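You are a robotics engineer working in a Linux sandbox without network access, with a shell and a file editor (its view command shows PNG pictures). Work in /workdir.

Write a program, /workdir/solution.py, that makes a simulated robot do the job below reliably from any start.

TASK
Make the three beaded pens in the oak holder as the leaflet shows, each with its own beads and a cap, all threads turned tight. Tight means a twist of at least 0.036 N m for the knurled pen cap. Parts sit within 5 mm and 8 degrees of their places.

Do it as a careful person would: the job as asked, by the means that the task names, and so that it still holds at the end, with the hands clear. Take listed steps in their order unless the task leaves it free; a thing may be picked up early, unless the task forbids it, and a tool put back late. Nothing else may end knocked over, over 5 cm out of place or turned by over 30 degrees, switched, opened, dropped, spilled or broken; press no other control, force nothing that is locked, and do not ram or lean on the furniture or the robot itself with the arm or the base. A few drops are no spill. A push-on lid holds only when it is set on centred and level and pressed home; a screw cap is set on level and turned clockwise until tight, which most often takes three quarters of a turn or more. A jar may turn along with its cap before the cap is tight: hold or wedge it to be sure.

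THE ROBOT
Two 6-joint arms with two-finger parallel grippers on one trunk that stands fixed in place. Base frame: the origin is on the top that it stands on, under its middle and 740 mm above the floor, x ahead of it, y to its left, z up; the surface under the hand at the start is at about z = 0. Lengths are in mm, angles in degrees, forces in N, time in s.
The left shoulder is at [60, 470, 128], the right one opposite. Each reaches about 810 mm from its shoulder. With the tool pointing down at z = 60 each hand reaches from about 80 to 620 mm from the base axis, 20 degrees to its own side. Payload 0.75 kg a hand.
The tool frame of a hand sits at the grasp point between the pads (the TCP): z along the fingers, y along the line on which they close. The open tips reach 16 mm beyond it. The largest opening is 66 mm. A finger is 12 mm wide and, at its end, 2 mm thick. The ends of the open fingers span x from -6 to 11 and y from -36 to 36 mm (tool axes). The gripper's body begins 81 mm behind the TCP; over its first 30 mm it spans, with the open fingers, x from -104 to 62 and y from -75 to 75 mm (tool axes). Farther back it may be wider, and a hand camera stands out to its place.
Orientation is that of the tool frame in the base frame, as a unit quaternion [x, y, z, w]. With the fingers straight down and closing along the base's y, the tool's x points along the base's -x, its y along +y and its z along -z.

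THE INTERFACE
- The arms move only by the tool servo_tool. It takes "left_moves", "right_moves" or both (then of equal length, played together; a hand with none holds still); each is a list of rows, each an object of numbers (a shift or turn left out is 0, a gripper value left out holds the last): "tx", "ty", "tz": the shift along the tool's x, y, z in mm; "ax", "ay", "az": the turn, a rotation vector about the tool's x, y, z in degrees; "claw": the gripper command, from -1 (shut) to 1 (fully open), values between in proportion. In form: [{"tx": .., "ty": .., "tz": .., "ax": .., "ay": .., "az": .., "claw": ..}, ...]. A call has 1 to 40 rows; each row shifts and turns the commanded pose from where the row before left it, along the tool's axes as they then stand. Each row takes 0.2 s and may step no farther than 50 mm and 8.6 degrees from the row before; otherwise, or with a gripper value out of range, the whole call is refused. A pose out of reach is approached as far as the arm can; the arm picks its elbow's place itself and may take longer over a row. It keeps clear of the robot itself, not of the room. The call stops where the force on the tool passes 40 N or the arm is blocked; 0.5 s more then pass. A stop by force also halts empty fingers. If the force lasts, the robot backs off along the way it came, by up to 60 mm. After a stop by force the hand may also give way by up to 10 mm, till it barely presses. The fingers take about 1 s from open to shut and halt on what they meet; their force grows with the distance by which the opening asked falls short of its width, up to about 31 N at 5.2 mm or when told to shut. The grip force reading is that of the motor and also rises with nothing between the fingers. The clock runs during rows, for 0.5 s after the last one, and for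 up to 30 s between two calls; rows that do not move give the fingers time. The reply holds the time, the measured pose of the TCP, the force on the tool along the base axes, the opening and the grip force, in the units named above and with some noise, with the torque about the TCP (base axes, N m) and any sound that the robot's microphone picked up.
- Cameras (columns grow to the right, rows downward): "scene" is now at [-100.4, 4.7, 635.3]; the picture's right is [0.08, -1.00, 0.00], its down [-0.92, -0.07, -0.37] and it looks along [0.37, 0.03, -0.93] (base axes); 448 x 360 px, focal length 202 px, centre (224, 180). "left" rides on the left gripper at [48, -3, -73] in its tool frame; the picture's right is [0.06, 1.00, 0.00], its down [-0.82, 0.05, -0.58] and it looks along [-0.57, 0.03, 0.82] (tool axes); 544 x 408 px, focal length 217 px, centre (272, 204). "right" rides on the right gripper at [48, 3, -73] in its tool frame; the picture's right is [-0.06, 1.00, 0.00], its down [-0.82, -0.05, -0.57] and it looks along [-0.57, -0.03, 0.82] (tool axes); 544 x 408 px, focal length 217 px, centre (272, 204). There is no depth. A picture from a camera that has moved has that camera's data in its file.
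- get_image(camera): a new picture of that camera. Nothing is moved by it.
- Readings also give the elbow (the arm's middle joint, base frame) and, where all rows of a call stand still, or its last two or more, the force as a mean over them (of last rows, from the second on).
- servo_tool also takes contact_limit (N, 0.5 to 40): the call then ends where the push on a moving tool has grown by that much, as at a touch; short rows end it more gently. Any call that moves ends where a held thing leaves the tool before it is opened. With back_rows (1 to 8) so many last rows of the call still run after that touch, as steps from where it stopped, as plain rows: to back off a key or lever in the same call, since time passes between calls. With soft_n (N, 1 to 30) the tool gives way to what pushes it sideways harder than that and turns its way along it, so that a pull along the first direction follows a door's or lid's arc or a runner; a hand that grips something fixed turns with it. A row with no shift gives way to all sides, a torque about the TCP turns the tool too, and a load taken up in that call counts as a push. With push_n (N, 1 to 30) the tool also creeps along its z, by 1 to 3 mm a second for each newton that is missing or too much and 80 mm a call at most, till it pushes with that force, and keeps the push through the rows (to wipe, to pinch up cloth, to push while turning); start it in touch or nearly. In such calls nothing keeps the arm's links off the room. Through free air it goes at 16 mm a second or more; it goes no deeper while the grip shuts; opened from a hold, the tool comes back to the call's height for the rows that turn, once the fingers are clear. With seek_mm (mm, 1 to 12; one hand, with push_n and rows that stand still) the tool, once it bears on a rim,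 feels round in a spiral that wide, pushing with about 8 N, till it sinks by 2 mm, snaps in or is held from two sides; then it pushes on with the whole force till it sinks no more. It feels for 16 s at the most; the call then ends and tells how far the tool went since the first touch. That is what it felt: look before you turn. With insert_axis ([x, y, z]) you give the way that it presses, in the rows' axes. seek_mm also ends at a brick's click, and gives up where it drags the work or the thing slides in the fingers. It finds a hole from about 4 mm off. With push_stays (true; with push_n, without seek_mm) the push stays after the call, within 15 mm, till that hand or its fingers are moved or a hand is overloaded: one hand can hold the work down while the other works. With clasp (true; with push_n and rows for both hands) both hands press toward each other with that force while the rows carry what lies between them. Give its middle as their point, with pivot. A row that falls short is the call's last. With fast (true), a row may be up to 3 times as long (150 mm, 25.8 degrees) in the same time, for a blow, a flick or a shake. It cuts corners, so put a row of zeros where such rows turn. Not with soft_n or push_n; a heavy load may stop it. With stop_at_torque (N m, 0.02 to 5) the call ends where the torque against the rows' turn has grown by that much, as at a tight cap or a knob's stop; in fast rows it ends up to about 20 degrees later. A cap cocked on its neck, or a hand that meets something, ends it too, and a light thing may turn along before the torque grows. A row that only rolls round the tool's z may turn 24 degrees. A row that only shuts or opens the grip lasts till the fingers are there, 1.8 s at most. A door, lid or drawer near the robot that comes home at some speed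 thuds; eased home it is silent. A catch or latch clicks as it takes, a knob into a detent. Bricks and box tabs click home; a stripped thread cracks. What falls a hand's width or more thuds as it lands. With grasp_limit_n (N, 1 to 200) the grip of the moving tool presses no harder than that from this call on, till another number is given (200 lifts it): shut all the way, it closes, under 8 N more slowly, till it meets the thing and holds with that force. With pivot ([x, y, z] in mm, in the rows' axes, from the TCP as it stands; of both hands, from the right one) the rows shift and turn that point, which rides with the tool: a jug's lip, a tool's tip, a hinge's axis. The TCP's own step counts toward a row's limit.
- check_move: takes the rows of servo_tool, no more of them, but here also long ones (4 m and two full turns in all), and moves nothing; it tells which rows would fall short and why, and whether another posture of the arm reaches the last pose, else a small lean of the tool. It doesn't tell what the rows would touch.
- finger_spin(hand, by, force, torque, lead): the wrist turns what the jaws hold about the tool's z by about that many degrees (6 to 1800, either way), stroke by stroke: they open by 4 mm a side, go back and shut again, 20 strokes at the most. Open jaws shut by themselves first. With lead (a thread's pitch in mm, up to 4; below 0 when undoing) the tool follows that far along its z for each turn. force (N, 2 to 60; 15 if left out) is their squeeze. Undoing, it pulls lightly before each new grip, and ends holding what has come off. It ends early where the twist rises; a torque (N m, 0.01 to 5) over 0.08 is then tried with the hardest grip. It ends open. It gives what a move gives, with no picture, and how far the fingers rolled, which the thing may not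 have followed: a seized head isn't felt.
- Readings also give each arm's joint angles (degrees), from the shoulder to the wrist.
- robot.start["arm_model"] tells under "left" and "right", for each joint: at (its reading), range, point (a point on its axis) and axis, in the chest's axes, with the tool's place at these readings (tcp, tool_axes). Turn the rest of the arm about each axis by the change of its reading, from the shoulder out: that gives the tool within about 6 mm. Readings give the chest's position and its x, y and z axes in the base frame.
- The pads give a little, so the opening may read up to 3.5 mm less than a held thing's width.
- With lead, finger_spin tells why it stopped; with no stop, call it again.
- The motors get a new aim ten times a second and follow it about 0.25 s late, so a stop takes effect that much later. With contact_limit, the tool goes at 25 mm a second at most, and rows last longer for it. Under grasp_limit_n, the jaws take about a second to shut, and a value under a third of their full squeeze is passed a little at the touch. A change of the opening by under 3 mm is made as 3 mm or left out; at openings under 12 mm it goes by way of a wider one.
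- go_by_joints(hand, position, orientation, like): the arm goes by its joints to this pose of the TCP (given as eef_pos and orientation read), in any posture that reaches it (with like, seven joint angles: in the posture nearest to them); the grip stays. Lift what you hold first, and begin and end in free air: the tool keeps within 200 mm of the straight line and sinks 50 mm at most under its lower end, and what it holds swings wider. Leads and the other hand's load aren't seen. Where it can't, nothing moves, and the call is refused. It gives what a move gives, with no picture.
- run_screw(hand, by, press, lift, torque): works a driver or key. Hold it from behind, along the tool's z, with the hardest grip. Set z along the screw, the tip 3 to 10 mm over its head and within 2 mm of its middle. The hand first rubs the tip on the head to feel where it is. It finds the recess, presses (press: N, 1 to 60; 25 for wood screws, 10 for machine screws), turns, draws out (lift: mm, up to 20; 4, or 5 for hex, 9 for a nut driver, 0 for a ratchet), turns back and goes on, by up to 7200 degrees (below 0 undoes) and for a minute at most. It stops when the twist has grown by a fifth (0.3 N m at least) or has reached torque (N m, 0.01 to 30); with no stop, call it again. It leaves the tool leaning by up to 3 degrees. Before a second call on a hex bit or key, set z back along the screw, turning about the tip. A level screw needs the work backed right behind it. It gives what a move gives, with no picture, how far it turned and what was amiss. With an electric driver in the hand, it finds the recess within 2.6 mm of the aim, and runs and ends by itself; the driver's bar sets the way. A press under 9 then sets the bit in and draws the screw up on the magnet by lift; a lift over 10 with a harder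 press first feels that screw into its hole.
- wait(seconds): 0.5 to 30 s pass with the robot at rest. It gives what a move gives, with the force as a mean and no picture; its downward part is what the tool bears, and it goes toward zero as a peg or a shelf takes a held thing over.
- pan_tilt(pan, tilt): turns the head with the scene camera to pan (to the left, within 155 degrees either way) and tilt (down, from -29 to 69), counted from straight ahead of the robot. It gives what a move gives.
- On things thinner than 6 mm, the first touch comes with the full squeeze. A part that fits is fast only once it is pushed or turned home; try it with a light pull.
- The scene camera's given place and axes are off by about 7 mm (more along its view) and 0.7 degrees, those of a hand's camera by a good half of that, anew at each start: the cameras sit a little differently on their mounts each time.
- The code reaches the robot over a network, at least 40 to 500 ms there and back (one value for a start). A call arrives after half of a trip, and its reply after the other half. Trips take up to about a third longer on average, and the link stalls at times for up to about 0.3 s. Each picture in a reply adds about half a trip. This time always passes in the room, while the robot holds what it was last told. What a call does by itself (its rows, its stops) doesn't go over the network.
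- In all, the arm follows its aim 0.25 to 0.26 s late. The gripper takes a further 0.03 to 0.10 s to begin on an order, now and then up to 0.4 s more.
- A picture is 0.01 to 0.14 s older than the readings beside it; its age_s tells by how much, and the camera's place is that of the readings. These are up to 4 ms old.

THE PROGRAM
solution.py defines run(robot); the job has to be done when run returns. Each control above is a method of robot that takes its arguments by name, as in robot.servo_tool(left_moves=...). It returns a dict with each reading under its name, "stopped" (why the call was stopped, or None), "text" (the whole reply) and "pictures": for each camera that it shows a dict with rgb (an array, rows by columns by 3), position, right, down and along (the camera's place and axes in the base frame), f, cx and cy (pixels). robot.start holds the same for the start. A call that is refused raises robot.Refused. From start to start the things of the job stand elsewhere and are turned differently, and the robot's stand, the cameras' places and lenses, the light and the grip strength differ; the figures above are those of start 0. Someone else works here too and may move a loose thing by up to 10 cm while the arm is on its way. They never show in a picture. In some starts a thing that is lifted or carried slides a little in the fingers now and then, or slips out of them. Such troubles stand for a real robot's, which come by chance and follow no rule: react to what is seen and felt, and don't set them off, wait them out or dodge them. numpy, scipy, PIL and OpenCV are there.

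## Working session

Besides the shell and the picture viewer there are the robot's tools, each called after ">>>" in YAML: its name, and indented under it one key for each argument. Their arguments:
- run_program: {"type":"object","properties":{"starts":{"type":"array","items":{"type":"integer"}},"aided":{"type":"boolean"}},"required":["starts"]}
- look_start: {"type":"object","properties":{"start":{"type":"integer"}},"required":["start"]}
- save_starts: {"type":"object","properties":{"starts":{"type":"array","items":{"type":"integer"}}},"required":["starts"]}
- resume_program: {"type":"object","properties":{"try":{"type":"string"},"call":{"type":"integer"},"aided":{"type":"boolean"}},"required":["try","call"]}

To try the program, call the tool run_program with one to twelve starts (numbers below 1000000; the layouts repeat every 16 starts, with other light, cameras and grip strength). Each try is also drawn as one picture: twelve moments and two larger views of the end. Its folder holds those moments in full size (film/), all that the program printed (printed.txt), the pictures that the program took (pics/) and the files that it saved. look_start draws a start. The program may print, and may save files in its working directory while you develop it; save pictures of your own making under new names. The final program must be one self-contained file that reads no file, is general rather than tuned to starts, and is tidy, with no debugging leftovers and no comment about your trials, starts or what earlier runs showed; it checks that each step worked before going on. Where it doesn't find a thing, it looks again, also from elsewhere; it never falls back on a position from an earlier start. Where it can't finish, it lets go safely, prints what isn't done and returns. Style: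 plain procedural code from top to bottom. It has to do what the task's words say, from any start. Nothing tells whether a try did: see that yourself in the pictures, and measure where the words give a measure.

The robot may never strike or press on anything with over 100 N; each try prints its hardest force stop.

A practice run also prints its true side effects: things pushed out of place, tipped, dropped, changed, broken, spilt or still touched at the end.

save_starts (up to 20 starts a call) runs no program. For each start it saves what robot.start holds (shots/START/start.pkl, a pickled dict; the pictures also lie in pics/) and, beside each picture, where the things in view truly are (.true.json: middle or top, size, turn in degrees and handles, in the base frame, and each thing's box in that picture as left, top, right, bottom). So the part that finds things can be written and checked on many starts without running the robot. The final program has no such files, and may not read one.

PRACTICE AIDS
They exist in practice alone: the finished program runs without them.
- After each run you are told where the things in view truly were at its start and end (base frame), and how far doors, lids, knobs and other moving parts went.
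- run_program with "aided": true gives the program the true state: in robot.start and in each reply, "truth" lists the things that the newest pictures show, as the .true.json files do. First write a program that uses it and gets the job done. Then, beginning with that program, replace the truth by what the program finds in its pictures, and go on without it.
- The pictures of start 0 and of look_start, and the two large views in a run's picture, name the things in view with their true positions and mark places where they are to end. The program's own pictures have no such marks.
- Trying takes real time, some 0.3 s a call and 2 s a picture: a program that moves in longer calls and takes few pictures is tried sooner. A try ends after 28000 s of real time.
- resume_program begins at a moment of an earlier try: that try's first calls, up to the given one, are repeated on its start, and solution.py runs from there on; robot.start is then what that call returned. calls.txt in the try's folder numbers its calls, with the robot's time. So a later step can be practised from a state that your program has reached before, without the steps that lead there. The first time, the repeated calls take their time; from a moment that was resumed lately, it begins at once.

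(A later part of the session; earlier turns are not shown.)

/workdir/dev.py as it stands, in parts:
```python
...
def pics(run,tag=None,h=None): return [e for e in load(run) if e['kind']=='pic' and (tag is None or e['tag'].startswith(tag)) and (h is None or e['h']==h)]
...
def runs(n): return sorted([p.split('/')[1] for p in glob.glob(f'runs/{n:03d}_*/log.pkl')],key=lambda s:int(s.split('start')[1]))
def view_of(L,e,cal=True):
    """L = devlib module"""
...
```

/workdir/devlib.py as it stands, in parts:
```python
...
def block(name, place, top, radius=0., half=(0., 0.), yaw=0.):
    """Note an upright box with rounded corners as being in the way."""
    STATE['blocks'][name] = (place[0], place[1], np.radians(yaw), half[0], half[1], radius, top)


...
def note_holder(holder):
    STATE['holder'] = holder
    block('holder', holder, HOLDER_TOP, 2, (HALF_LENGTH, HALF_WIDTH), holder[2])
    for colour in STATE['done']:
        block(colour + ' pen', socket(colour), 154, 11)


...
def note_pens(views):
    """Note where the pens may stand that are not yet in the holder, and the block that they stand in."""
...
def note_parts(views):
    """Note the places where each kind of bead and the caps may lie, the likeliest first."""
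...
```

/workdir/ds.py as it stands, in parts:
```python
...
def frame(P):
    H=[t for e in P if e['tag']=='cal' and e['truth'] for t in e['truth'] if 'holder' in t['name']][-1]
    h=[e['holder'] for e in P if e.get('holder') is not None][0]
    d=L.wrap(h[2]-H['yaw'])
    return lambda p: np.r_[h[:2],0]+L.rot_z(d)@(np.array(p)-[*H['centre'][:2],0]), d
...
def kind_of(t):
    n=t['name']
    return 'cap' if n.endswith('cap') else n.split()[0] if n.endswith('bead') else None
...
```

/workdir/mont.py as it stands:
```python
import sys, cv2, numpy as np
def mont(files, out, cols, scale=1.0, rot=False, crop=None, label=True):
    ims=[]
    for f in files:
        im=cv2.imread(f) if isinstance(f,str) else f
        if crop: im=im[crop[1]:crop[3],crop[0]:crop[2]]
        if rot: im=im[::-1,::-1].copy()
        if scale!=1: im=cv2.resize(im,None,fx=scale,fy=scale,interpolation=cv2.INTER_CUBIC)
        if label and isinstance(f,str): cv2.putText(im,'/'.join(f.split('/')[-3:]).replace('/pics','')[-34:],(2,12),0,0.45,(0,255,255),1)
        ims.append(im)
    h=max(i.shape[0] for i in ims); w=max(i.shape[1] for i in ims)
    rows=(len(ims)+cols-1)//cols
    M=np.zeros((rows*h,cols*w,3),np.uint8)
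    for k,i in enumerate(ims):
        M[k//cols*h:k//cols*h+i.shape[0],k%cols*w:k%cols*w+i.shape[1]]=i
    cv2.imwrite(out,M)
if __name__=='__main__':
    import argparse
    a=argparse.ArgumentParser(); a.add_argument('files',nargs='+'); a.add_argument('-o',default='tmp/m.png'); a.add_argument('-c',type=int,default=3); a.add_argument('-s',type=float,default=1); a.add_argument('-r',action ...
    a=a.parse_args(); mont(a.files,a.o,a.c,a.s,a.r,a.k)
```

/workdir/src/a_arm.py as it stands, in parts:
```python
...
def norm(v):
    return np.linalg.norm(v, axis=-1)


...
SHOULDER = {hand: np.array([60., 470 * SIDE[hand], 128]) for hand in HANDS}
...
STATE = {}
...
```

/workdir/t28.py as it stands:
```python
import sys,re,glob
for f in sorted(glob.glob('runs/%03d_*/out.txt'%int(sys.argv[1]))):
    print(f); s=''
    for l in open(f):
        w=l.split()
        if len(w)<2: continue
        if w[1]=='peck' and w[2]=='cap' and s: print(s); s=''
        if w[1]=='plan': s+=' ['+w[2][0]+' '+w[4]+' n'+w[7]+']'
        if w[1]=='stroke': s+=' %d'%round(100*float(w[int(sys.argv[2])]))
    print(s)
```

```bash
cd /workdir && cp -r src tmp/src_036 && cat dev.py ds.py && grep -l "chart\|note_parts" t*.py && ls runs | tail -15
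```

```text
import pickle, cv2, numpy as np, glob
from mont import mont
np.set_printoptions(precision=2,suppress=True,linewidth=220)
def load(run): return pickle.load(open(f'runs/{run}/log.pkl','rb'))
def rgb(e): return e['pic']['rgb'] if 'rgb' in e['pic'] else cv2.imdecode(np.frombuffer(e['png'],np.uint8),1)
def pics(run,tag=None,h=None): return [e for e in load(run) if e['kind']=='pic' and (tag is None or e['tag'].startswith(tag)) and (h is None or e['h']==h)]
def bgr(e,g=1.): return (255*(rgb(e)/255.)**g).astype(np.uint8)[...,::-1].copy()
def runs(n): return sorted([p.split('/')[1] for p in glob.glob(f'runs/{n:03d}_*/log.pkl')],key=lambda s:int(s.split('start')[1]))
def view_of(L,e,cal=True):
    """L = devlib module"""
    L.STATE['reply']=e['r']
    if e['h']!='scene': L.STATE[e['h']]=dict(e['arm'])
    v=L.as_view(e['h'],dict(e['pic'],rgb=rgb(e)))
    if e['h']=='scene': return dict(v,image=v['image']/L.whitest([v['image']]),free=L.unhidden(v))
    if not cal: return v
    v=L.placed(v)
    return dict(v,image=v['image']/L.STATE[e['h']]['white'],free=L.unhidden(v))
from dev import *
import devlib as L
from devlib import STATE
L.out=lambda *a: None
def frame(P):
    H=[t for e in P if e['tag']=='cal' and e['truth'] for t in e['truth'] if 'holder' in t['name']][-1]
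    h=[e['holder'] for e in P if e.get('holder') is not None][0]
    d=L.wrap(h[2]-H['yaw'])
    return lambda p: np.r_[h[:2],0]+L.rot_z(d)@(np.array(p)-[*H['centre'][:2],0]), d
def triples(P,prefix,by=None):
    out=[];cur=[]
    for i,e in enumerate(P):
        ok=e['tag'].startswith(prefix) and (by is None or by in e['by']) and 'find_holder' not in e['by']
        if ok and (not cur or cur[-1][0]==i-1): cur.append((i,e))
        else: cur=[(i,e)] if ok else []
        if len(cur)==3: out.append(cur); cur=[]
    return out
def kind_of(t):
    n=t['name']
    return 'cap' if n.endswith('cap') else n.split()[0] if n.endswith('bead') else None
ALL=runs(30)+runs(33)+runs(35)
t4.py
033_start8
033_start9
034_start9
035_start18
035_start19
035_start20
035_start21
035_start22
035_start24
035_start25
035_start26
035_start27
035_start29
035_start30
035_start31
```

```bash
cd /workdir && cat > t42.py <<'E'
# survey ranking on logged pictures
from ds import *
import sys
for run in runs(int(sys.argv[1])):
    P=pics(run); m,d=frame(P)
    S=[];
    for e in P:
        if e['tag']=='survey' and 'look_down' in e['by']: S.append(e)
        elif S and e['tag']!='survey': break
    views=[view_of(L,e) for e in S]
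    STATE.update(blocks={},parts={},failed=[],done={})
    for h in L.HANDS: L.block(h+' foot',L.SHOULDER[h],190,104)
    L.note_holder(S[0]['holder'])
    L.note_pens(views); L.note_parts(views)
    T={}
    for e in S:
        for t in e['truth']: T[t['name']]=t
    s=[]
    for k,pl in STATE['parts'].items():
        if k=='brown': continue
        tt=[m(t['centre']) for t in T.values() if kind_of(t)==k]
        r=[next((i for i,p in enumerate(pl) if L.norm((p-c)[:2])<9),-1) for c in tt]
        if sorted(r)!=list(range(len(r))) or not r: s.append((k,r))
    print(run,len(S),s,flush=True)
E
time python t42.py 35
```

```text
035_start18 16 [('cap', [1])]
035_start19 16 [('cap', [1])]
035_start20 16 [('cap', [4])]
035_start21 16 [('cap', [4])]
035_start22 16 [('cap', [2])]
035_start24 16 [('cap', [2])]
035_start25 16 [('cap', [3])]
035_start26 16 [('cap', [1])]
035_start27 16 [('white', [1]), ('cap', [4])]
035_start29 16 [('cap', [3])]
035_start30 16 [('cap', [4])]
035_start31 16 [('cap', [5])]
real	2m2.048s
user	2m8.346s
sys	0m4.846s
```

>>> run_program:
  starts: [16,17,23,28,18,21,24,36,41,38,45,35]
  aided: true

```text
start 16: the program ran to its end; ended at 1889 s after 1002 calls; force stops 0; side effects: none; picture: runs/036_start16/film.png
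truly, at the start (base frame, mm): oak pen holder middle [284.0, -17.0, 23.0], turned -175.0 degrees; pink pen blank middle [363.0, 225.0, 82.0], turned -94.0 degrees; purple round bead middle [323.0, -270.0, 16.0], turned 143.0 degrees; white cube bead middle [396.0, -215.0, 16.0], turned -116.0 degrees; teal pen blank middle [370.0, 345.0, 82.0], turned -94.0 degrees; yellow cube bead middle [422.0, -310.0, 16.0], turned -155.0 degrees; black round bead middle [377.0, -176.0, 16.0], turned -142.0 degrees; purple pen blank middle [367.0, 285.0, 82.0], turned -94.0 degrees; pink round bead middle [258.0, -182.0, 16.0], turned 67.0 degrees; blue cube bead middle [264.0, -127.0, 16.0], turned 49.0 degrees; knurled pen cap middle [223.0, 330.0, 16.0], turned 172.0 degrees; brown round bead middle [305.0, -196.0, 16.0], turned -90.0 degrees; bead board middle [305.0, -224.0, 7.0], turned -90.0 degrees; brown round bead middle [375.0, -252.0, 16.0], turned -90.0 degrees; brown round bead middle [235.0, -251.0, 16.0], turned -90.0 degrees; pen blank board middle [307.0, 289.0, 23.0], turned -94.0 degrees
truly, at the end (base frame, mm): oak pen holder middle [284.0, -18.0, 23.0], turned -176.0 degrees; red faceted bead middle [285.0, -19.0, 114.0], turned 110.0 degrees; black round bead middle [286.0, -19.0, 130.0], turned 167.0 degrees; purple pen blank middle [224.0, -23.0, 74.0], turned -172.0 degrees; green faceted bead middle [224.0, -23.0, 98.0], turned 158.0 degrees; pink round bead middle [224.0, -24.0, 114.0], turned -55.0 degrees; blue cube bead middle [224.0, -24.0, 130.0], turned -143.0 degrees; knurled pen cap middle [224.0, -25.0, 146.0], turned -152.0 degrees; knurled pen cap middle [286.0, -19.0, 146.0], turned -115.0 degrees; yellow tie-dyed t-shirt middle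 [256.0, 571.0, 34.0], its own corners (two of the hem, then the upper outer ends) [[336.0, 579.0, 2.0], [264.0, 568.0, 1.0], [207.0, 669.0, 1.0], [311.0, 495.0, 1.0]], the middle of its top edge [168.0, 595.0, 8.0], 20% lying open; pen blank board middle [307.0, 289.0, 23.0], turned -94.0 degrees; brown round bead middle [375.0, -252.0, 16.0], turned -90.0 degrees; bead board middle [305.0, -224.0, 7.0], turned -90.0 degrees; brown round bead middle [305.0, -196.0, 16.0], turned -90.0 degrees
no blue part was found
All three pens are beaded, and their caps are tight.

start 17: the program ran to its end; ended at 2128 s after 1026 calls; force stops 0; side effects: none; picture: runs/036_start17/film.png
truly, at the start (base frame, mm): oak pen holder middle [346.0, 15.0, 23.0], turned 55.0 degrees; pink pen blank middle [376.0, 210.0, 82.0], turned -94.0 degrees; purple round bead middle [263.0, -190.0, 16.0], turned 166.0 degrees; white cube bead middle [429.0, -155.0, 16.0], turned -153.0 degrees; teal pen blank middle [383.0, 329.0, 82.0], turned -94.0 degrees; yellow cube bead middle [413.0, -241.0, 16.0], turned -12.0 degrees; black round bead middle [367.0, -127.0, 16.0], turned -100.0 degrees; purple pen blank middle [379.0, 269.0, 82.0], turned -94.0 degrees; pink round bead middle [283.0, -281.0, 16.0], turned 62.0 degrees; blue cube bead middle [415.0, -281.0, 16.0], turned 12.0 degrees; brown round bead middle [301.0, -203.0, 16.0], turned -89.0 degrees; bead board middle [301.0, -230.0, 7.0], turned -89.0 degrees; brown round bead middle [372.0, -256.0, 16.0], turned -89.0 degrees; brown round bead middle [232.0, -260.0, 16.0], turned -89.0 degrees; pen blank board middle [320.0, 273.0, 23.0], turned -94.0 degrees; beaded pen leaflet middle [570.0,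 25.0, 133.0], turned -90.0 degrees
truly, at the end (base frame, mm): oak pen holder middle [347.0, 15.0, 23.0], turned 55.0 degrees; pink pen blank middle [313.0, -33.0, 74.0], turned 51.0 degrees; teal pen blank middle [347.0, 14.0, 74.0], turned -169.0 degrees; yellow cube bead middle [347.0, 14.0, 98.0], turned -48.0 degrees; red faceted bead middle [347.0, 14.0, 114.0], turned -167.0 degrees; black round bead middle [347.0, 13.0, 130.0], turned 168.0 degrees; green faceted bead middle [383.0, 64.0, 98.0], turned -14.0 degrees; pink round bead middle [384.0, 64.0, 114.0], turned 94.0 degrees; blue cube bead middle [384.0, 64.0, 130.0], turned -20.0 degrees; knurled pen cap middle [347.0, 13.0, 146.0], turned -26.0 degrees; knurled pen cap middle [385.0, 64.0, 146.0], turned 38.0 degrees; yellow tie-dyed t-shirt middle [256.0, 571.0, 34.0], its own corners (two of the hem, then the upper outer ends) [[336.0, 579.0, 2.0], [264.0, 568.0, 1.0], [207.0, 669.0, 1.0], [311.0, 495.0, 1.0]], the middle of its top edge [168.0, 595.0, 8.0], 20% lying open; pen blank board middle [319.0, 273.0, 23.0], turned -94.0 degrees; brown round bead middle [372.0, -256.0, 16.0], turned -89.0 degrees; bead board middle [302.0, -230.0, 7.0], turned -89.0 degrees; brown round bead middle [301.0, -202.0, 16.0], turned -89.0 degrees
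All three pens are beaded, and their caps are tight.

start 23: the program ran to its end; ended at 2350 s after 1089 calls; force stops 0; side effects: none; picture: runs/036_start23/film.png
truly, at the start (base frame, mm): oak pen holder middle [314.0, -65.0, 23.0], turned -160.0 degrees; pink pen blank middle [426.0, 136.0, 82.0], turned -92.0 degrees; purple round bead middle [437.0, -156.0, 8.0], turned -58.0 degrees; white cube bead middle [387.0, -188.0, 16.0], turned -24.0 degrees; yellow cube bead middle [495.0, -361.0, 8.0], turned 74.0 degrees; red faceted bead middle [192.0, -367.0, 9.0], turned -92.0 degrees; black round bead middle [469.0, -266.0, 16.0], turned -173.0 degrees; purple pen blank middle [428.0, 196.0, 82.0], turned -92.0 degrees; green faceted bead middle [268.0, -433.0, 8.0], turned -63.0 degrees; blue cube bead middle [311.0, -236.0, 16.0], turned 174.0 degrees; knurled pen cap middle [241.0, 156.0, 16.0], turned -106.0 degrees; knurled pen cap middle [282.0, 164.0, 16.0], turned -141.0 degrees; knurled pen cap middle [241.0, 281.0, 16.0], turned 69.0 degrees; pen blank board middle [368.0, 198.0, 23.0], turned -92.0 degrees; brown round bead middle [345.0, -252.0, 16.0], turned -90.0 degrees; brown round bead middle [275.0, -307.0, 16.0], turned -90.0 degrees
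truly, at the end (base frame, mm): oak pen holder middle [313.0, -65.0, 23.0], turned -159.0 degrees; pink pen blank middle [369.0, -44.0, 74.0], turned 75.0 degrees; purple round bead middle [369.0, -44.0, 98.0], turned 164.0 degrees; white cube bead middle [369.0, -44.0, 114.0], turned -5.0 degrees; orange faceted bead middle [369.0, -44.0, 130.0], turned -146.0 degrees; teal pen blank middle [313.0, -64.0, 74.0], turned -174.0 degrees; yellow cube bead middle [313.0, -64.0, 98.0], turned 63.0 degrees; red faceted bead middle [313.0, -64.0, 114.0], turned 90.0 degrees; black round bead middle [313.0, -64.0, 130.0], turned 158.0 degrees; purple pen blank middle [257.0, -87.0, 74.0], turned 63.0 degrees; green faceted bead middle [256.0, -87.0, 98.0], turned -22.0 degrees; pink round bead middle [257.0, -87.0, 114.0], turned -166.0 degrees; blue cube bead middle [257.0, -87.0, 130.0], turned 43.0 degrees; knurled pen cap middle [313.0, -64.0, 146.0], turned 168.0 degrees; knurled pen cap middle [369.0, -44.0, 146.0], turned -58.0 degrees; knurled pen cap middle [257.0, -87.0, 146.0], turned 68.0 degrees
no cap part was found
All three pens are beaded, and their caps are tight.

start 28: the program ran to its end; ended at 2016 s after 1028 calls; force stops 0; side effects: none; picture: runs/036_start28/film.png
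truly, at the start (base frame, mm): oak pen holder middle [327.0, 53.0, 23.0], turned -23.0 degrees; pink pen blank middle [386.0, 276.0, 82.0], turned -88.0 degrees; purple round bead middle [308.0, -86.0, 16.0], turned 43.0 degrees; white cube bead middle [494.0, -224.0, 8.0], turned 92.0 degrees; orange faceted bead middle [141.0, -302.0, 8.0], turned 165.0 degrees; teal pen blank middle [381.0, 396.0, 82.0], turned -88.0 degrees; yellow cube bead middle [382.0, -217.0, 16.0], turned -170.0 degrees; black round bead middle [530.0, -171.0, 8.0], turned -55.0 degrees; purple pen blank middle [384.0, 336.0, 82.0], turned -88.0 degrees; pink round bead middle [325.0, -185.0, 16.0], turned -85.0 degrees; knurled pen cap middle [240.0, 485.0, 8.0], turned -152.0 degrees; brown round bead middle [345.0, -152.0, 16.0], turned -90.0 degrees; bead board middle [345.0, -180.0, 7.0], turned -90.0 degrees; pen blank board middle [324.0, 334.0, 23.0], turned -88.0 degrees; brown round bead middle [275.0, -207.0, 16.0], turned -90.0 degrees; brown round bead middle [415.0, -207.0, 16.0], turned -90.0 degrees
truly, at the end (base frame, mm): oak pen holder middle [328.0, 53.0, 23.0], turned -23.0 degrees; pink pen blank middle [272.0, 76.0, 74.0], turned 38.0 degrees; purple round bead middle [272.0, 76.0, 98.0], turned -114.0 degrees; white cube bead middle [272.0, 76.0, 114.0], turned 98.0 degrees; orange faceted bead middle [272.0, 76.0, 130.0], turned -54.0 degrees; teal pen blank middle [328.0, 53.0, 74.0], turned 104.0 degrees; yellow cube bead middle [329.0, 53.0, 98.0], turned 144.0 degrees; red faceted bead middle [329.0, 53.0, 114.0], turned -37.0 degrees; black round bead middle [329.0, 53.0, 130.0], turned -96.0 degrees; purple pen blank middle [383.0, 30.0, 74.0], turned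 -81.0 degrees; green faceted bead middle [382.0, 30.0, 98.0], turned -84.0 degrees; pink round bead middle [382.0, 30.0, 114.0], turned 24.0 degrees; blue cube bead middle [381.0, 30.0, 130.0], turned -120.0 degrees; knurled pen cap middle [272.0, 76.0, 146.0], turned 2.0 degrees; knurled pen cap middle [381.0, 31.0, 146.0], turned -97.0 degrees; knurled pen cap middle [328.0, 53.0, 146.0], turned -28.0 degrees
All three pens are beaded, and their caps are tight.

start 18: the program ran to its end; ended at 2318 s after 1067 calls; force stops 0; side effects: none; picture: runs/036_start18/film.png
truly, at the start (base frame, mm): oak pen holder middle [271.0, -31.0, 23.0], turned 177.0 degrees; pink pen blank middle [417.0, 193.0, 82.0], turned -88.0 degrees; purple round bead middle [343.0, -153.0, 8.0], turned 42.0 degrees; white cube bead middle [454.0, -275.0, 16.0], turned -60.0 degrees; orange faceted bead middle [253.0, -262.0, 16.0], turned 1.0 degrees; teal pen blank middle [413.0, 313.0, 82.0], turned -88.0 degrees; yellow cube bead middle [206.0, -182.0, 8.0], turned 177.0 degrees; red faceted bead middle [159.0, -359.0, 8.0], turned 107.0 degrees; black round bead middle [449.0, -180.0, 16.0], turned -155.0 degrees; purple pen blank middle [415.0, 253.0, 82.0], turned -88.0 degrees; green faceted bead middle [219.0, -235.0, 16.0], turned -164.0 degrees; pink round bead middle [321.0, -328.0, 16.0], turned -54.0 degrees; blue cube bead middle [392.0, -224.0, 16.0], turned -49.0 degrees; knurled pen cap middle [128.0, 278.0, 8.0], turned 3.0 degrees; brown round bead middle [345.0, -252.0, 16.0], turned -90.0 degrees; bead board middle [345.0, -280.0, 7.0], turned -90.0 degrees
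truly, at the end (base frame, mm): oak pen holder middle [271.0, -30.0, 23.0], turned 177.0 degrees; purple round bead middle [330.0, -33.0, 98.0], turned 59.0 degrees; white cube bead middle [330.0, -33.0, 114.0], turned 90.0 degrees; purple pen blank middle [212.0, -28.0, 74.0], turned -96.0 degrees; green faceted bead middle [212.0, -28.0, 98.0], turned 116.0 degrees; pink round bead middle [212.0, -28.0, 114.0], turned 139.0 degrees; blue cube bead middle [212.0, -28.0, 130.0], turned 152.0 degrees; knurled pen cap middle [272.0, -32.0, 146.0], turned -67.0 degrees; knurled pen cap middle [212.0, -28.0, 146.0], turned 157.0 degrees; yellow tie-dyed t-shirt middle [306.0, 521.0, 34.0], its own corners (two of the hem, then the upper outer ends) [[386.0, 529.0, 2.0], [314.0, 518.0, 1.0], [257.0, 619.0, 1.0], [361.0, 445.0, 1.0]], the middle of its top edge [218.0, 545.0, 8.0], 20% lying open; brown round bead middle [276.0, -315.0, 16.0], turned -89.0 degrees; brown round bead middle [416.0, -311.0, 16.0], turned -89.0 degrees; bead board middle [345.0, -285.0, 7.0], turned -89.0 degrees; brown round bead middle [345.0, -258.0, 16.0], turned -89.0 degrees; pen blank board middle [354.0, 251.0, 23.0], turned -88.0 degrees
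no purple part was found
All three pens are beaded, and their caps are tight.

start 21: the program ran to its end; ended at 2134 s after 1076 calls; force stops 0; side effects: none; picture: runs/036_start21/film.png
truly, at the start (base frame, mm): oak pen holder middle [333.0, -11.0, 23.0], turned -41.0 degrees; pink pen blank middle [423.0, 175.0, 82.0], turned -91.0 degrees; purple round bead middle [397.0, -200.0, 16.0], turned -137.0 degrees; white cube bead middle [303.0, -215.0, 16.0], turned -114.0 degrees; teal pen blank middle [425.0, 295.0, 82.0], turned -91.0 degrees; yellow cube bead middle [483.0, -247.0, 8.0], turned 152.0 degrees; red faceted bead middle [201.0, -434.0, 8.0], turned 83.0 degrees; black round bead middle [380.0, -295.0, 16.0], turned -123.0 degrees; purple pen blank middle [424.0, 235.0, 82.0], turned -91.0 degrees; green faceted bead middle [122.0, -348.0, 8.0], turned -100.0 degrees; pink round bead middle [261.0, -132.0, 8.0], turned -12.0 degrees; blue cube bead middle [469.0, -306.0, 16.0], turned 167.0 degrees; knurled pen cap middle [269.0, 157.0, 16.0], turned -144.0 degrees; knurled pen cap middle [244.0, 265.0, 16.0], turned -156.0 degrees; brown round bead middle [345.0, -253.0, 16.0], turned -90.0 degrees; brown round bead middle [415.0, -308.0, 16.0], turned -90.0 degrees
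truly, at the end (base frame, mm): oak pen holder middle [333.0, -11.0, 23.0], turned -42.0 degrees; pink pen blank middle [288.0, 29.0, 74.0], turned 11.0 degrees; purple round bead middle [289.0, 29.0, 98.0], turned -92.0 degrees; white cube bead middle [288.0, 29.0, 114.0], turned 16.0 degrees; orange faceted bead middle [288.0, 29.0, 130.0], turned 163.0 degrees; teal pen blank middle [332.0, -11.0, 74.0], turned -141.0 degrees; yellow cube bead middle [332.0, -11.0, 98.0], turned 55.0 degrees; red faceted bead middle [331.0, -11.0, 114.0], turned -56.0 degrees; black round bead middle [331.0, -11.0, 130.0], turned -114.0 degrees; purple pen blank middle [378.0, -50.0, 74.0], turned 39.0 degrees; green faceted bead middle [378.0, -49.0, 98.0], turned 22.0 degrees; pink round bead middle [378.0, -49.0, 114.0], turned 69.0 degrees; blue cube bead middle [378.0, -49.0, 130.0], turned -162.0 degrees; knurled pen cap middle [288.0, 29.0, 146.0], turned 73.0 degrees; knurled pen cap middle [378.0, -48.0, 146.0], turned 158.0 degrees; knurled pen cap middle [331.0, -11.0, 146.0], turned 22.0 degrees
the right arm was stopped: stopped in row 18 (right hand): the held thing left the tool; the commanded pose is now the measured one
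All three pens are beaded, and their caps are tight.

start 24: the program ran to its end; ended at 2578 s after 1334 calls; force stops 0; side effects: none; picture: runs/036_start24/film.png
truly, at the start (base frame, mm): oak pen holder middle [283.0, 47.0, 23.0], turned -174.0 degrees; pink pen blank middle [408.0, 272.0, 82.0], turned -93.0 degrees; purple round bead middle [374.0, -353.0, 9.0], turned -143.0 degrees; white cube bead middle [390.0, -254.0, 16.0], turned -7.0 degrees; teal pen blank middle [415.0, 392.0, 82.0], turned -93.0 degrees; yellow cube bead middle [306.0, -176.0, 16.0], turned 166.0 degrees; black round bead middle [458.0, -147.0, 16.0], turned -2.0 degrees; purple pen blank middle [412.0, 332.0, 82.0], turned -93.0 degrees; pink round bead middle [416.0, -110.0, 16.0], turned -131.0 degrees; blue cube bead middle [322.0, -312.0, 8.0], turned -90.0 degrees; knurled pen cap middle [263.0, 260.0, 16.0], turned 10.0 degrees; brown round bead middle [345.0, -152.0, 16.0], turned -90.0 degrees; brown round bead middle [275.0, -207.0, 16.0], turned -90.0 degrees; bead board middle [345.0, -180.0, 7.0], turned -90.0 degrees; brown round bead middle [415.0, -207.0, 16.0], turned -90.0 degrees; pen blank board middle [352.0, 336.0, 23.0], turned -93.0 degrees
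truly, at the end (base frame, mm): oak pen holder middle [283.0, 46.0, 23.0], turned -174.0 degrees; purple pen blank middle [223.0, 40.0, 74.0], turned -143.0 degrees; green faceted bead middle [223.0, 40.0, 98.0], turned 84.0 degrees; pink round bead middle [223.0, 39.0, 114.0], turned -128.0 degrees; blue cube bead middle [224.0, 40.0, 130.0], turned 172.0 degrees; knurled pen cap middle [223.0, 40.0, 146.0], turned 136.0 degrees; pen blank board middle [351.0, 336.0, 23.0], turned -93.0 degrees; yellow tie-dyed t-shirt middle [306.0, 621.0, 34.0], its own corners (two of the hem, then the upper outer ends) [[385.0, 629.0, 2.0], [314.0, 618.0, 1.0], [257.0, 719.0, 1.0], [360.0, 545.0, 1.0]], the middle of its top edge [218.0, 645.0, 8.0], 20% lying open; brown round bead middle [274.0, -211.0, 16.0], turned -90.0 degrees; brown round bead middle [414.0, -211.0, 16.0], turned -90.0 degrees; bead board middle [344.0, -183.0, 7.0], turned -90.0 degrees; brown round bead middle [344.0, -156.0, 16.0], turned -90.0 degrees
no white part was found
no blue part was found
the right hand has no proper hold of its part
All three pens are beaded, and their caps are tight.

start 36: the program ran to its end; ended at 2179 s after 1156 calls; force stops 0; side effects: none; picture: runs/036_start36/film.png
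truly, at the start (base frame, mm): oak pen holder middle [380.0, 20.0, 23.0], turned 155.0 degrees; pink pen blank middle [422.0, 208.0, 82.0], turned -88.0 degrees; purple round bead middle [407.0, -222.0, 16.0], turned -78.0 degrees; white cube bead middle [451.0, -255.0, 16.0], turned 59.0 degrees; orange faceted bead middle [233.0, -278.0, 16.0], turned 1.0 degrees; teal pen blank middle [418.0, 328.0, 82.0], turned -88.0 degrees; yellow cube bead middle [456.0, -174.0, 16.0], turned -64.0 degrees; black round bead middle [505.0, -141.0, 8.0], turned 76.0 degrees; purple pen blank middle [420.0, 268.0, 82.0], turned -88.0 degrees; green faceted bead middle [219.0, -231.0, 16.0], turned 148.0 degrees; pink round bead middle [315.0, -314.0, 16.0], turned 46.0 degrees; knurled pen cap middle [255.0, 305.0, 16.0], turned 176.0 degrees; brown round bead middle [345.0, -203.0, 16.0], turned -90.0 degrees; bead board middle [345.0, -230.0, 7.0], turned -90.0 degrees; brown round bead middle [275.0, -258.0, 16.0], turned -90.0 degrees; brown round bead middle [415.0, -258.0, 16.0], turned -90.0 degrees
truly, at the end (base frame, mm): oak pen holder middle [380.0, 20.0, 23.0], turned 156.0 degrees; pink pen blank middle [435.0, -5.0, 74.0], turned 53.0 degrees; purple round bead middle [435.0, -6.0, 98.0], turned -52.0 degrees; white cube bead middle [435.0, -6.0, 114.0], turned 76.0 degrees; orange faceted bead middle [434.0, -6.0, 130.0], turned 161.0 degrees; teal pen blank middle [381.0, 20.0, 74.0], turned -60.0 degrees; yellow cube bead middle [382.0, 20.0, 98.0], turned -154.0 degrees; red faceted bead middle [382.0, 20.0, 114.0], turned 111.0 degrees; black round bead middle [382.0, 20.0, 130.0], turned 7.0 degrees; purple pen blank middle [327.0, 44.0, 74.0],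 turned 52.0 degrees; green faceted bead middle [327.0, 44.0, 98.0], turned 138.0 degrees; pink round bead middle [327.0, 44.0, 114.0], turned -51.0 degrees; blue cube bead middle [328.0, 44.0, 130.0], turned -116.0 degrees; knurled pen cap middle [328.0, 44.0, 146.0], turned -119.0 degrees; knurled pen cap middle [382.0, 20.0, 146.0], turned -117.0 degrees; yellow tie-dyed t-shirt middle [306.0, 571.0, 34.0], its own corners (two of the hem, then the upper outer ends) [[386.0, 579.0, 2.0], [314.0, 568.0, 1.0], [257.0, 669.0, 1.0], [361.0, 495.0, 1.0]], the middle of its top edge [218.0, 595.0, 8.0], 20% lying open
All three pens are beaded, and their caps are tight.

start 41: the program ran to its end; ended at 1946 s after 1090 calls; force stops 0; side effects: none; picture: runs/036_start41/film.png
truly, at the start (base frame, mm): oak pen holder middle [283.0, -85.0, 23.0], turned 26.0 degrees; pink pen blank middle [405.0, 120.0, 82.0], turned -90.0 degrees; purple round bead middle [343.0, -436.0, 16.0], turned -73.0 degrees; white cube bead middle [379.0, -392.0, 16.0], turned 64.0 degrees; teal pen blank middle [405.0, 240.0, 82.0], turned -90.0 degrees; yellow cube bead middle [312.0, -294.0, 16.0], turned 175.0 degrees; red faceted bead middle [246.0, -399.0, 16.0], turned -13.0 degrees; black round bead middle [469.0, -425.0, 16.0], turned 80.0 degrees; purple pen blank middle [405.0, 180.0, 82.0], turned -90.0 degrees; green faceted bead middle [281.0, -473.0, 8.0], turned 164.0 degrees; blue cube bead middle [499.0, -368.0, 8.0], turned -101.0 degrees; yellow tie-dyed t-shirt middle [306.0, 471.0, 34.0], its own corners (two of the hem, then the upper outer ends) [[385.0, 479.0, 2.0], [314.0, 468.0, 1.0], [257.0, 569.0, 1.0], [360.0, 395.0, 1.0]],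 the middle of its top edge [218.0, 495.0, 8.0], 20% lying open; brown round bead middle [415.0, -357.0, 16.0], turned -90.0 degrees; brown round bead middle [345.0, -302.0, 16.0], turned -90.0 degrees; brown round bead middle [275.0, -357.0, 16.0], turned -90.0 degrees; bead board middle [345.0, -330.0, 7.0], turned -90.0 degrees
truly, at the end (base frame, mm): oak pen holder middle [283.0, -85.0, 23.0], turned 26.0 degrees; pink pen blank middle [229.0, -112.0, 74.0], turned 145.0 degrees; purple round bead middle [230.0, -111.0, 98.0], turned 71.0 degrees; white cube bead middle [230.0, -112.0, 114.0], turned 166.0 degrees; orange faceted bead middle [230.0, -112.0, 130.0], turned 165.0 degrees; teal pen blank middle [283.0, -84.0, 74.0], turned 98.0 degrees; yellow cube bead middle [282.0, -84.0, 98.0], turned 18.0 degrees; red faceted bead middle [282.0, -84.0, 114.0], turned -43.0 degrees; black round bead middle [282.0, -84.0, 130.0], turned 22.0 degrees; purple pen blank middle [337.0, -59.0, 74.0], turned -113.0 degrees; green faceted bead middle [337.0, -59.0, 98.0], turned 122.0 degrees; pink round bead middle [337.0, -59.0, 114.0], turned 44.0 degrees; blue cube bead middle [337.0, -59.0, 130.0], turned 116.0 degrees; knurled pen cap middle [229.0, -112.0, 146.0], turned -59.0 degrees; knurled pen cap middle [337.0, -59.0, 146.0], turned -168.0 degrees; knurled pen cap middle [282.0, -83.0, 146.0], turned 113.0 degrees
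the right arm was stopped: out of reach
the right arm was stopped: out of reach
All three pens are beaded, and their caps are tight.

start 38: the program ran to its end; ended at 2549 s after 1264 calls; force stops 0; side effects: none; picture: runs/036_start38/film.png
truly, at the start (base frame, mm): oak pen holder middle [370.0, -7.0, 23.0], turned 61.0 degrees; pink pen blank middle [405.0, 170.0, 82.0], turned -90.0 degrees; purple round bead middle [431.0, -232.0, 16.0], turned -55.0 degrees; white cube bead middle [302.0, -212.0, 16.0], turned 147.0 degrees; teal pen blank middle [405.0, 290.0, 82.0], turned -90.0 degrees; black round bead middle [464.0, -270.0, 16.0], turned 28.0 degrees; purple pen blank middle [405.0, 230.0, 82.0], turned -90.0 degrees; blue cube bead middle [385.0, -151.0, 8.0], turned -34.0 degrees; knurled pen cap middle [246.0, 306.0, 16.0], turned 118.0 degrees; knurled pen cap middle [211.0, 348.0, 8.0], turned 74.0 degrees; brown round bead middle [345.0, -252.0, 16.0], turned -90.0 degrees; pen blank board middle [345.0, 230.0, 23.0], turned -90.0 degrees; bead board middle [345.0, -280.0, 7.0], turned -90.0 degrees; brown round bead middle [275.0, -307.0, 16.0], turned -90.0 degrees; beaded pen leaflet middle [603.0, -83.0, 133.0], turned -89.0 degrees; yellow tie-dyed t-shirt middle [306.0, 521.0, 34.0], its own corners (two of the hem, then the upper outer ends) [[386.0, 529.0, 2.0], [314.0, 518.0, 1.0], [257.0, 619.0, 1.0], [361.0, 445.0, 1.0]], the middle of its top edge [218.0, 545.0, 8.0], 20% lying open
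truly, at the end (base frame, mm): oak pen holder middle [370.0, -8.0, 23.0], turned 60.0 degrees; pink pen blank middle [339.0, -59.0, 74.0], turned 83.0 degrees; teal pen blank middle [369.0, -9.0, 74.0], turned 146.0 degrees; yellow cube bead middle [369.0, -9.0, 98.0], turned 148.0 degrees; red faceted bead middle [370.0, -8.0, 114.0], turned -71.0 degrees; black round bead middle [369.0, -8.0, 130.0], turned -108.0 degrees; purple pen blank middle [399.0, 45.0, 74.0], turned 136.0 degrees; green faceted bead middle [399.0, 45.0, 98.0], turned -53.0 degrees; pink round bead middle [399.0, 45.0, 114.0], turned -3.0 degrees; blue cube bead middle [399.0, 45.0, 130.0], turned -140.0 degrees; knurled pen cap middle [399.0, 46.0, 146.0], turned -136.0 degrees; knurled pen cap middle [369.0, -9.0, 146.0], turned 67.0 degrees; yellow tie-dyed t-shirt middle [306.0, 521.0, 34.0], its own corners (two of the hem, then the upper outer ends) [[386.0, 529.0, 2.0], [314.0, 518.0, 1.0], [257.0, 619.0, 1.0], [361.0, 445.0, 1.0]], the middle of its top edge [218.0, 545.0, 8.0], 20% lying open; brown round bead middle [274.0, -307.0, 16.0], turned -90.0 degrees; brown round bead middle [414.0, -308.0, 16.0], turned -90.0 degrees; bead board middle [344.0, -280.0, 7.0], turned -90.0 degrees
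the right hand has no way to [ 193. -382.    9.]
the right hand has no way to [ 193. -382.    9.]
no orange part was found
the right hand has no proper hold of its part
All three pens are beaded, and their caps are tight.

start 45: the program ran to its end; ended at 2358 s after 1197 calls; force stops 0; side effects: none; picture: runs/036_start45/film.png
truly, at the start (base frame, mm): oak pen holder middle [383.0, 60.0, 23.0], turned -36.0 degrees; pink pen blank middle [405.0, 220.0, 82.0], turned -90.0 degrees; purple round bead middle [448.0, -83.0, 9.0], turned 18.0 degrees; orange faceted bead middle [177.0, -347.0, 8.0], turned -53.0 degrees; teal pen blank middle [405.0, 340.0, 82.0], turned -90.0 degrees; yellow cube bead middle [338.0, -107.0, 8.0], turned -7.0 degrees; red faceted bead middle [179.0, -307.0, 8.0], turned -166.0 degrees; black round bead middle [364.0, -262.0, 16.0], turned -118.0 degrees; purple pen blank middle [405.0, 280.0, 82.0], turned -90.0 degrees; green faceted bead middle [235.0, -360.0, 8.0], turned -153.0 degrees; pink round bead middle [397.0, -375.0, 8.0], turned -81.0 degrees; blue cube bead middle [461.0, -275.0, 16.0], turned 140.0 degrees; knurled pen cap middle [220.0, 204.0, 16.0], turned 123.0 degrees; knurled pen cap middle [250.0, 290.0, 16.0], turned -71.0 degrees; brown round bead middle [345.0, -202.0, 16.0], turned -90.0 degrees; bead board middle [345.0, -230.0, 7.0], turned -90.0 degrees
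truly, at the end (base frame, mm): oak pen holder middle [384.0, 60.0, 23.0], turned -36.0 degrees; pink pen blank middle [335.0, 96.0, 74.0], turned -85.0 degrees; yellow cube bead middle [385.0, 60.0, 98.0], turned 97.0 degrees; red faceted bead middle [385.0, 60.0, 114.0], turned 153.0 degrees; black round bead middle [386.0, 60.0, 130.0], turned -179.0 degrees; green faceted bead middle [433.0, 25.0, 98.0], turned 154.0 degrees; pink round bead middle [433.0, 25.0, 114.0], turned -172.0 degrees; blue cube bead middle [433.0, 24.0, 130.0], turned -129.0 degrees; knurled pen cap middle [386.0, 60.0, 146.0], turned -71.0 degrees; knurled pen cap middle [433.0, 25.0, 146.0], turned -160.0 degrees; yellow tie-dyed t-shirt middle [306.0, 571.0, 34.0], its own corners (two of the hem, then the upper outer ends) [[385.0, 579.0, 2.0], [314.0, 568.0, 1.0], [257.0, 669.0, 1.0], [360.0, 495.0, 1.0]], the middle of its top edge [218.0, 595.0, 8.0], 20% lying open; pen blank board middle [345.0, 280.0, 23.0], turned -90.0 degrees; brown round bead middle [275.0, -258.0, 16.0], turned -90.0 degrees; brown round bead middle [415.0, -258.0, 16.0], turned -90.0 degrees; bead board middle [345.0, -230.0, 7.0], turned -90.0 degrees; brown round bead middle [345.0, -203.0, 16.0], turned -90.0 degrees
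All three pens are beaded, and their caps are tight.

start 35: the program ran to its end; ended at 3631 s after 1837 calls; force stops 0; side effects: none; picture: runs/036_start35/film.png
truly, at the start (base frame, mm): oak pen holder middle [321.0, 45.0, 23.0], turned 169.0 degrees; pink pen blank middle [360.0, 243.0, 82.0], turned -84.0 degrees; purple round bead middle [242.0, -133.0, 16.0], turned -162.0 degrees; white cube bead middle [248.0, -314.0, 16.0], turned 16.0 degrees; orange faceted bead middle [184.0, -370.0, 8.0], turned 62.0 degrees; teal pen blank middle [348.0, 362.0, 82.0], turned -84.0 degrees; yellow cube bead middle [411.0, -265.0, 16.0], turned 22.0 degrees; red faceted bead middle [130.0, -317.0, 8.0], turned -24.0 degrees; black round bead middle [376.0, -121.0, 16.0], turned -15.0 degrees; purple pen blank middle [354.0, 302.0, 82.0], turned -84.0 degrees; green faceted bead middle [164.0, -150.0, 16.0], turned 16.0 degrees; pink round bead middle [296.0, -349.0, 8.0], turned 165.0 degrees; blue cube bead middle [392.0, -208.0, 16.0], turned 12.0 degrees; beaded pen leaflet middle [570.0, 25.0, 133.0], turned -90.0 degrees; brown round bead middle [279.0, -184.0, 16.0], turned -84.0 degrees; brown round bead middle [354.0, -232.0, 16.0], turned -84.0 degrees
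truly, at the end (base frame, mm): oak pen holder middle [314.0, 47.0, 23.0], turned 171.0 degrees; pink pen blank middle [372.0, 39.0, 74.0], turned -130.0 degrees; purple round bead middle [372.0, 39.0, 98.0], turned -50.0 degrees; white cube bead middle [372.0, 39.0, 114.0], turned 160.0 degrees; orange faceted bead middle [371.0, 39.0, 130.0], turned -131.0 degrees; teal pen blank middle [314.0, 48.0, 74.0], turned -94.0 degrees; yellow cube bead middle [315.0, 48.0, 98.0], turned -17.0 degrees; red faceted bead middle [315.0, 48.0, 114.0], turned 11.0 degrees; black round bead middle [315.0, 48.0, 130.0], turned -164.0 degrees; green faceted bead middle [256.0, 58.0, 98.0], turned -45.0 degrees; pink round bead middle [256.0, 58.0, 114.0], turned 4.0 degrees; blue cube bead middle [256.0, 59.0, 130.0], turned -50.0 degrees; knurled pen cap middle [371.0, 40.0, 146.0], turned -169.0 degrees; knurled pen cap middle [256.0, 58.0, 146.0], turned -109.0 degrees; knurled pen cap middle [314.0, 48.0, 146.0], turned -110.0 degrees; yellow tie-dyed t-shirt middle [256.0, 571.0, 34.0], its own corners (two of the hem, then the upper outer ends) [[336.0, 579.0, 2.0], [264.0, 568.0, 1.0], [207.0, 669.0, 1.0], [311.0, 495.0, 1.0]], the middle of its top edge [168.0, 595.0, 8.0], 20% lying open
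the left arm was stopped: out of reach
the cap part does not go onto the rod
the cap part does not go onto the rod
the left arm was stopped: stopped in row 20 (left hand): the held thing left the tool; the commanded pose is now the measured one
All three pens are beaded, and their caps are tight.
```

```bash
cd /workdir && for d in runs/036_*; do echo == $d; grep -E "TROUBLE|STOP|no way|drift|tight route|text:|roll|Traceback" $d/out.txt | grep -v "roll [0-9.]* -\?[0-6]\.0" | cut -c1-220; done
```

```text
== runs/036_start16
 750.5 TROUBLE in put_on no blue part was found
== runs/036_start17
 971.9 no way: the left hand has no way to [178. 299.   8.]
== runs/036_start18
 418.7 TROUBLE in put_on no purple part was found
== runs/036_start21
1217.3    text: stopped in row 18 (right hand): the held thing left the tool; the commanded pose is now the measured one
1229.5 TROUBLE in close_pen the right arm was stopped: stopped in row 18 (right hand): the held thing left the tool; the commanded pose is now the measured one
== runs/036_start23
1880.5 TROUBLE in close_pen no cap part was found
== runs/036_start24
 411.2    roll 1.13 -8.0
 418.1    roll 1.11 -8.0
 632.2 TROUBLE in put_on no white part was found
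1155.6 TROUBLE in put_on no blue part was found
2356.9 TROUBLE in close_pen the right hand has no proper hold of its part
== runs/036_start28
== runs/036_start35
 925.0 no way: the left hand has no way to [120. 339.   8.]
 931.2    text: left hand out of reach, approached as far as the arm can: row 10 (row 10: the arm would meet the robot's body; short by 0.0 mm and 4.0 degrees)
 932.1 TROUBLE in take_upright the left arm was stopped: out of reach
 937.5 no way: the left hand has no way to [120. 336.   8.]
1283.7 TROUBLE in close_pen the cap part does not go onto the rod
2283.3 TROUBLE in close_pen the cap part does not go onto the rod
3422.7    text: stopped in row 20 (left hand): the held thing left the tool; the commanded pose is now the measured one
3437.4 TROUBLE in close_pen the left arm was stopped: stopped in row 20 (left hand): the held thing left the tool; the commanded pose is now the measured one
== runs/036_start36
 865.9 no way: the right hand has no way to [ 471. -346.    8.]
== runs/036_start38
 625.4 TROUBLE in choose the right hand has no way to [ 193. -382.    9.]
 625.4 TROUBLE in choose the right hand has no way to [ 193. -382.    9.]
 817.5 tight route left (np.float64(-4.353109666981595), -2) [432.  497.7  82.1] [334.74 437.32 269.61]
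 835.6 TROUBLE in put_on no orange part was found
2189.5 TROUBLE in close_pen the right hand has no proper hold of its part
2332.9 drift right [-0.    3.01 -8.08  0.16  3.73  1.58]
== runs/036_start41
 657.7    roll 1.11 24.0
 663.8    roll 1.22 24.0
 697.5 no way: the right hand has no way to [ 180. -450.    8.]
 702.5    text: right hand out of reach, approached as far as the arm can: row 6 (row 6: the arm would meet the robot's body; short by 1.0 mm and 4.0 degrees)
 703.3 TROUBLE in take_upright the right arm was stopped: out of reach
 708.0 no way: the right hand has no way to [ 180. -450.    8.]
 712.8    text: right hand out of reach, approached as far as the arm can: row 5 (row 5: the arm would meet the robot's body; short by 2.0 mm and 4.0 degrees)
 713.6 TROUBLE in take_upright the right arm was stopped: out of reach
== runs/036_start45
 648.0 no way: the right hand has no way to [ 493. -328.    8.]
```

```bash
cd /workdir && python t28.py 36 -1 | cut -c1-250; ls runs/036_start35
```

```text
runs/036_start16/out.txt
 [r 0.0 n11] 7 8 8 9 11 11 9 12 8 7 17 25 23
 [r 0.0 n11] 8 8 7 7 6 11 11 12 10 8 21 22 26
 [l 0.0 n11] 9 5 10 9 11 8 10 11 10 8 21 21 26
runs/036_start17/out.txt
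 [r 8.0 n11] 15 12 13 9 9 12 13 13 12 11 20 27 24
 [l 0.0 n11] 14 14 11 12 13 14 10 10 14 7 21 26 26
 [l 0.0 n11] 12 11 10 10 8 16 10 14 12 19 24 24 23
runs/036_start18/out.txt
 [r 0.0 n11] 8 12 12 7 10 9 9 10 11 9 17 17 21
 [l 0.0 n11] 14 14 17 11 9 11 12 11 19 13 13 27 20
 [l 0.0 n11] 11 11 13 16 8 14 12 16 14 16 14 21 14 19
runs/036_start21/out.txt
 [r 0.0 n11] 13 11 11 10 12 11 8 8 13 11 11 15 21 [r 0.0 n11] 25
 [r 0.0 n11] 13 10 13 10 12 10 9 12 8 10 19 22 19
 [r 0.0 n11] 11 11 7 12 9 13 14 11 8 13 19 22 22
runs/036_start23/out.txt
 [r 0.0 n11] 10 11 10 9 12 6 12 9 12 14 13 18 20
 [r 0.0 n11] 9 6 10 10 9 9 9 8 10 9 22 17 21
 [r -8.0 n11] 11 12 8 8 9 8 7 9 5 10 18 22 21
runs/036_start24/out.txt
 [l 0.0 n11] 14 16 13 12 17 14 15 13 12 16 23 23 21
 [l 0.0 n11] 8 13 12 17 14 15 11 16 10 18 16 25 21
 [r 0.0 n11] 8 7 10 10 20 16 10 9 14 [l 0.0 n11] 12 14 25 20
runs/036_start28/out.txt
 [l 0.0 n11] 10 14 14 16 14 13 16 14 13 9 22 20 23
 [l 0.0 n11] 13 11 13 8 13 14 12 14 12 11 21 25 24
 [l -8.0 n11] 15 18 17 11 13 11 13 13 11 15 16 23 28
runs/036_start35/out.txt
 [l 0.0 n11] 15 9 9 13 14 11 11 13 10 10 21 19 22
 [l 0.0 n11] 12 12 13 10 10 8 10 8 12 12 17 22 21
 [l 0.0 n11] 11 12 9 13 11 12 9 14 9 11 19 23 [l 0.0 n11] 18
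runs/036_start36/out.txt
 [r -22.0 n10] 13 19 13 18 18 13 13 12 19 15 13 17 25 20 19
 [l -8.0 n11] 12 8 12 12 13 13 13 8 7 11 15 20 18 17 21 21
 [l 8.0 n11] 13 10 10 6 8 8 6 8 6 9 16 21 21
runs/036_start38/out.txt
 [r 0.0 n11] 14 14 19 14 12 13 14 10 10 15 21 28 26
 [r -8.0 n11] 16 14 14 19 14 11 14 18 12 11 22 30 26
 [r -29.0 n9] 17 14 15 15 16 11 16 [r -29.0 n7] 11 16 14 15 11 12 9 15 22 22 22 25 26
runs/036_start41/out.txt
 [r 0.0 n11] 9 11 9 9 8 8 9 12 9 11 15 23 22
 [r 0.0 n11] 11 10 11 6 9 8 13 10 6 6 18 21 22
 [r 0.0 n11] 6 9 12 11 8 8 13 11 8 8 22 20 21
runs/036_start45/out.txt
 [l 8.0 n11] 14 14 16 13 16 16 9 13 16 15 21 30 23
 [l 0.0 n11] 13 12 14 12 12 12 19 13 12 12 20 28 24
 [l -15.0 n10] 16 16 17 15 19 15 17 14 16 17 19 23 29 28 30
calls.txt
film
film.png
log.pkl
out.txt
pics
printed.txt
solution.py
```

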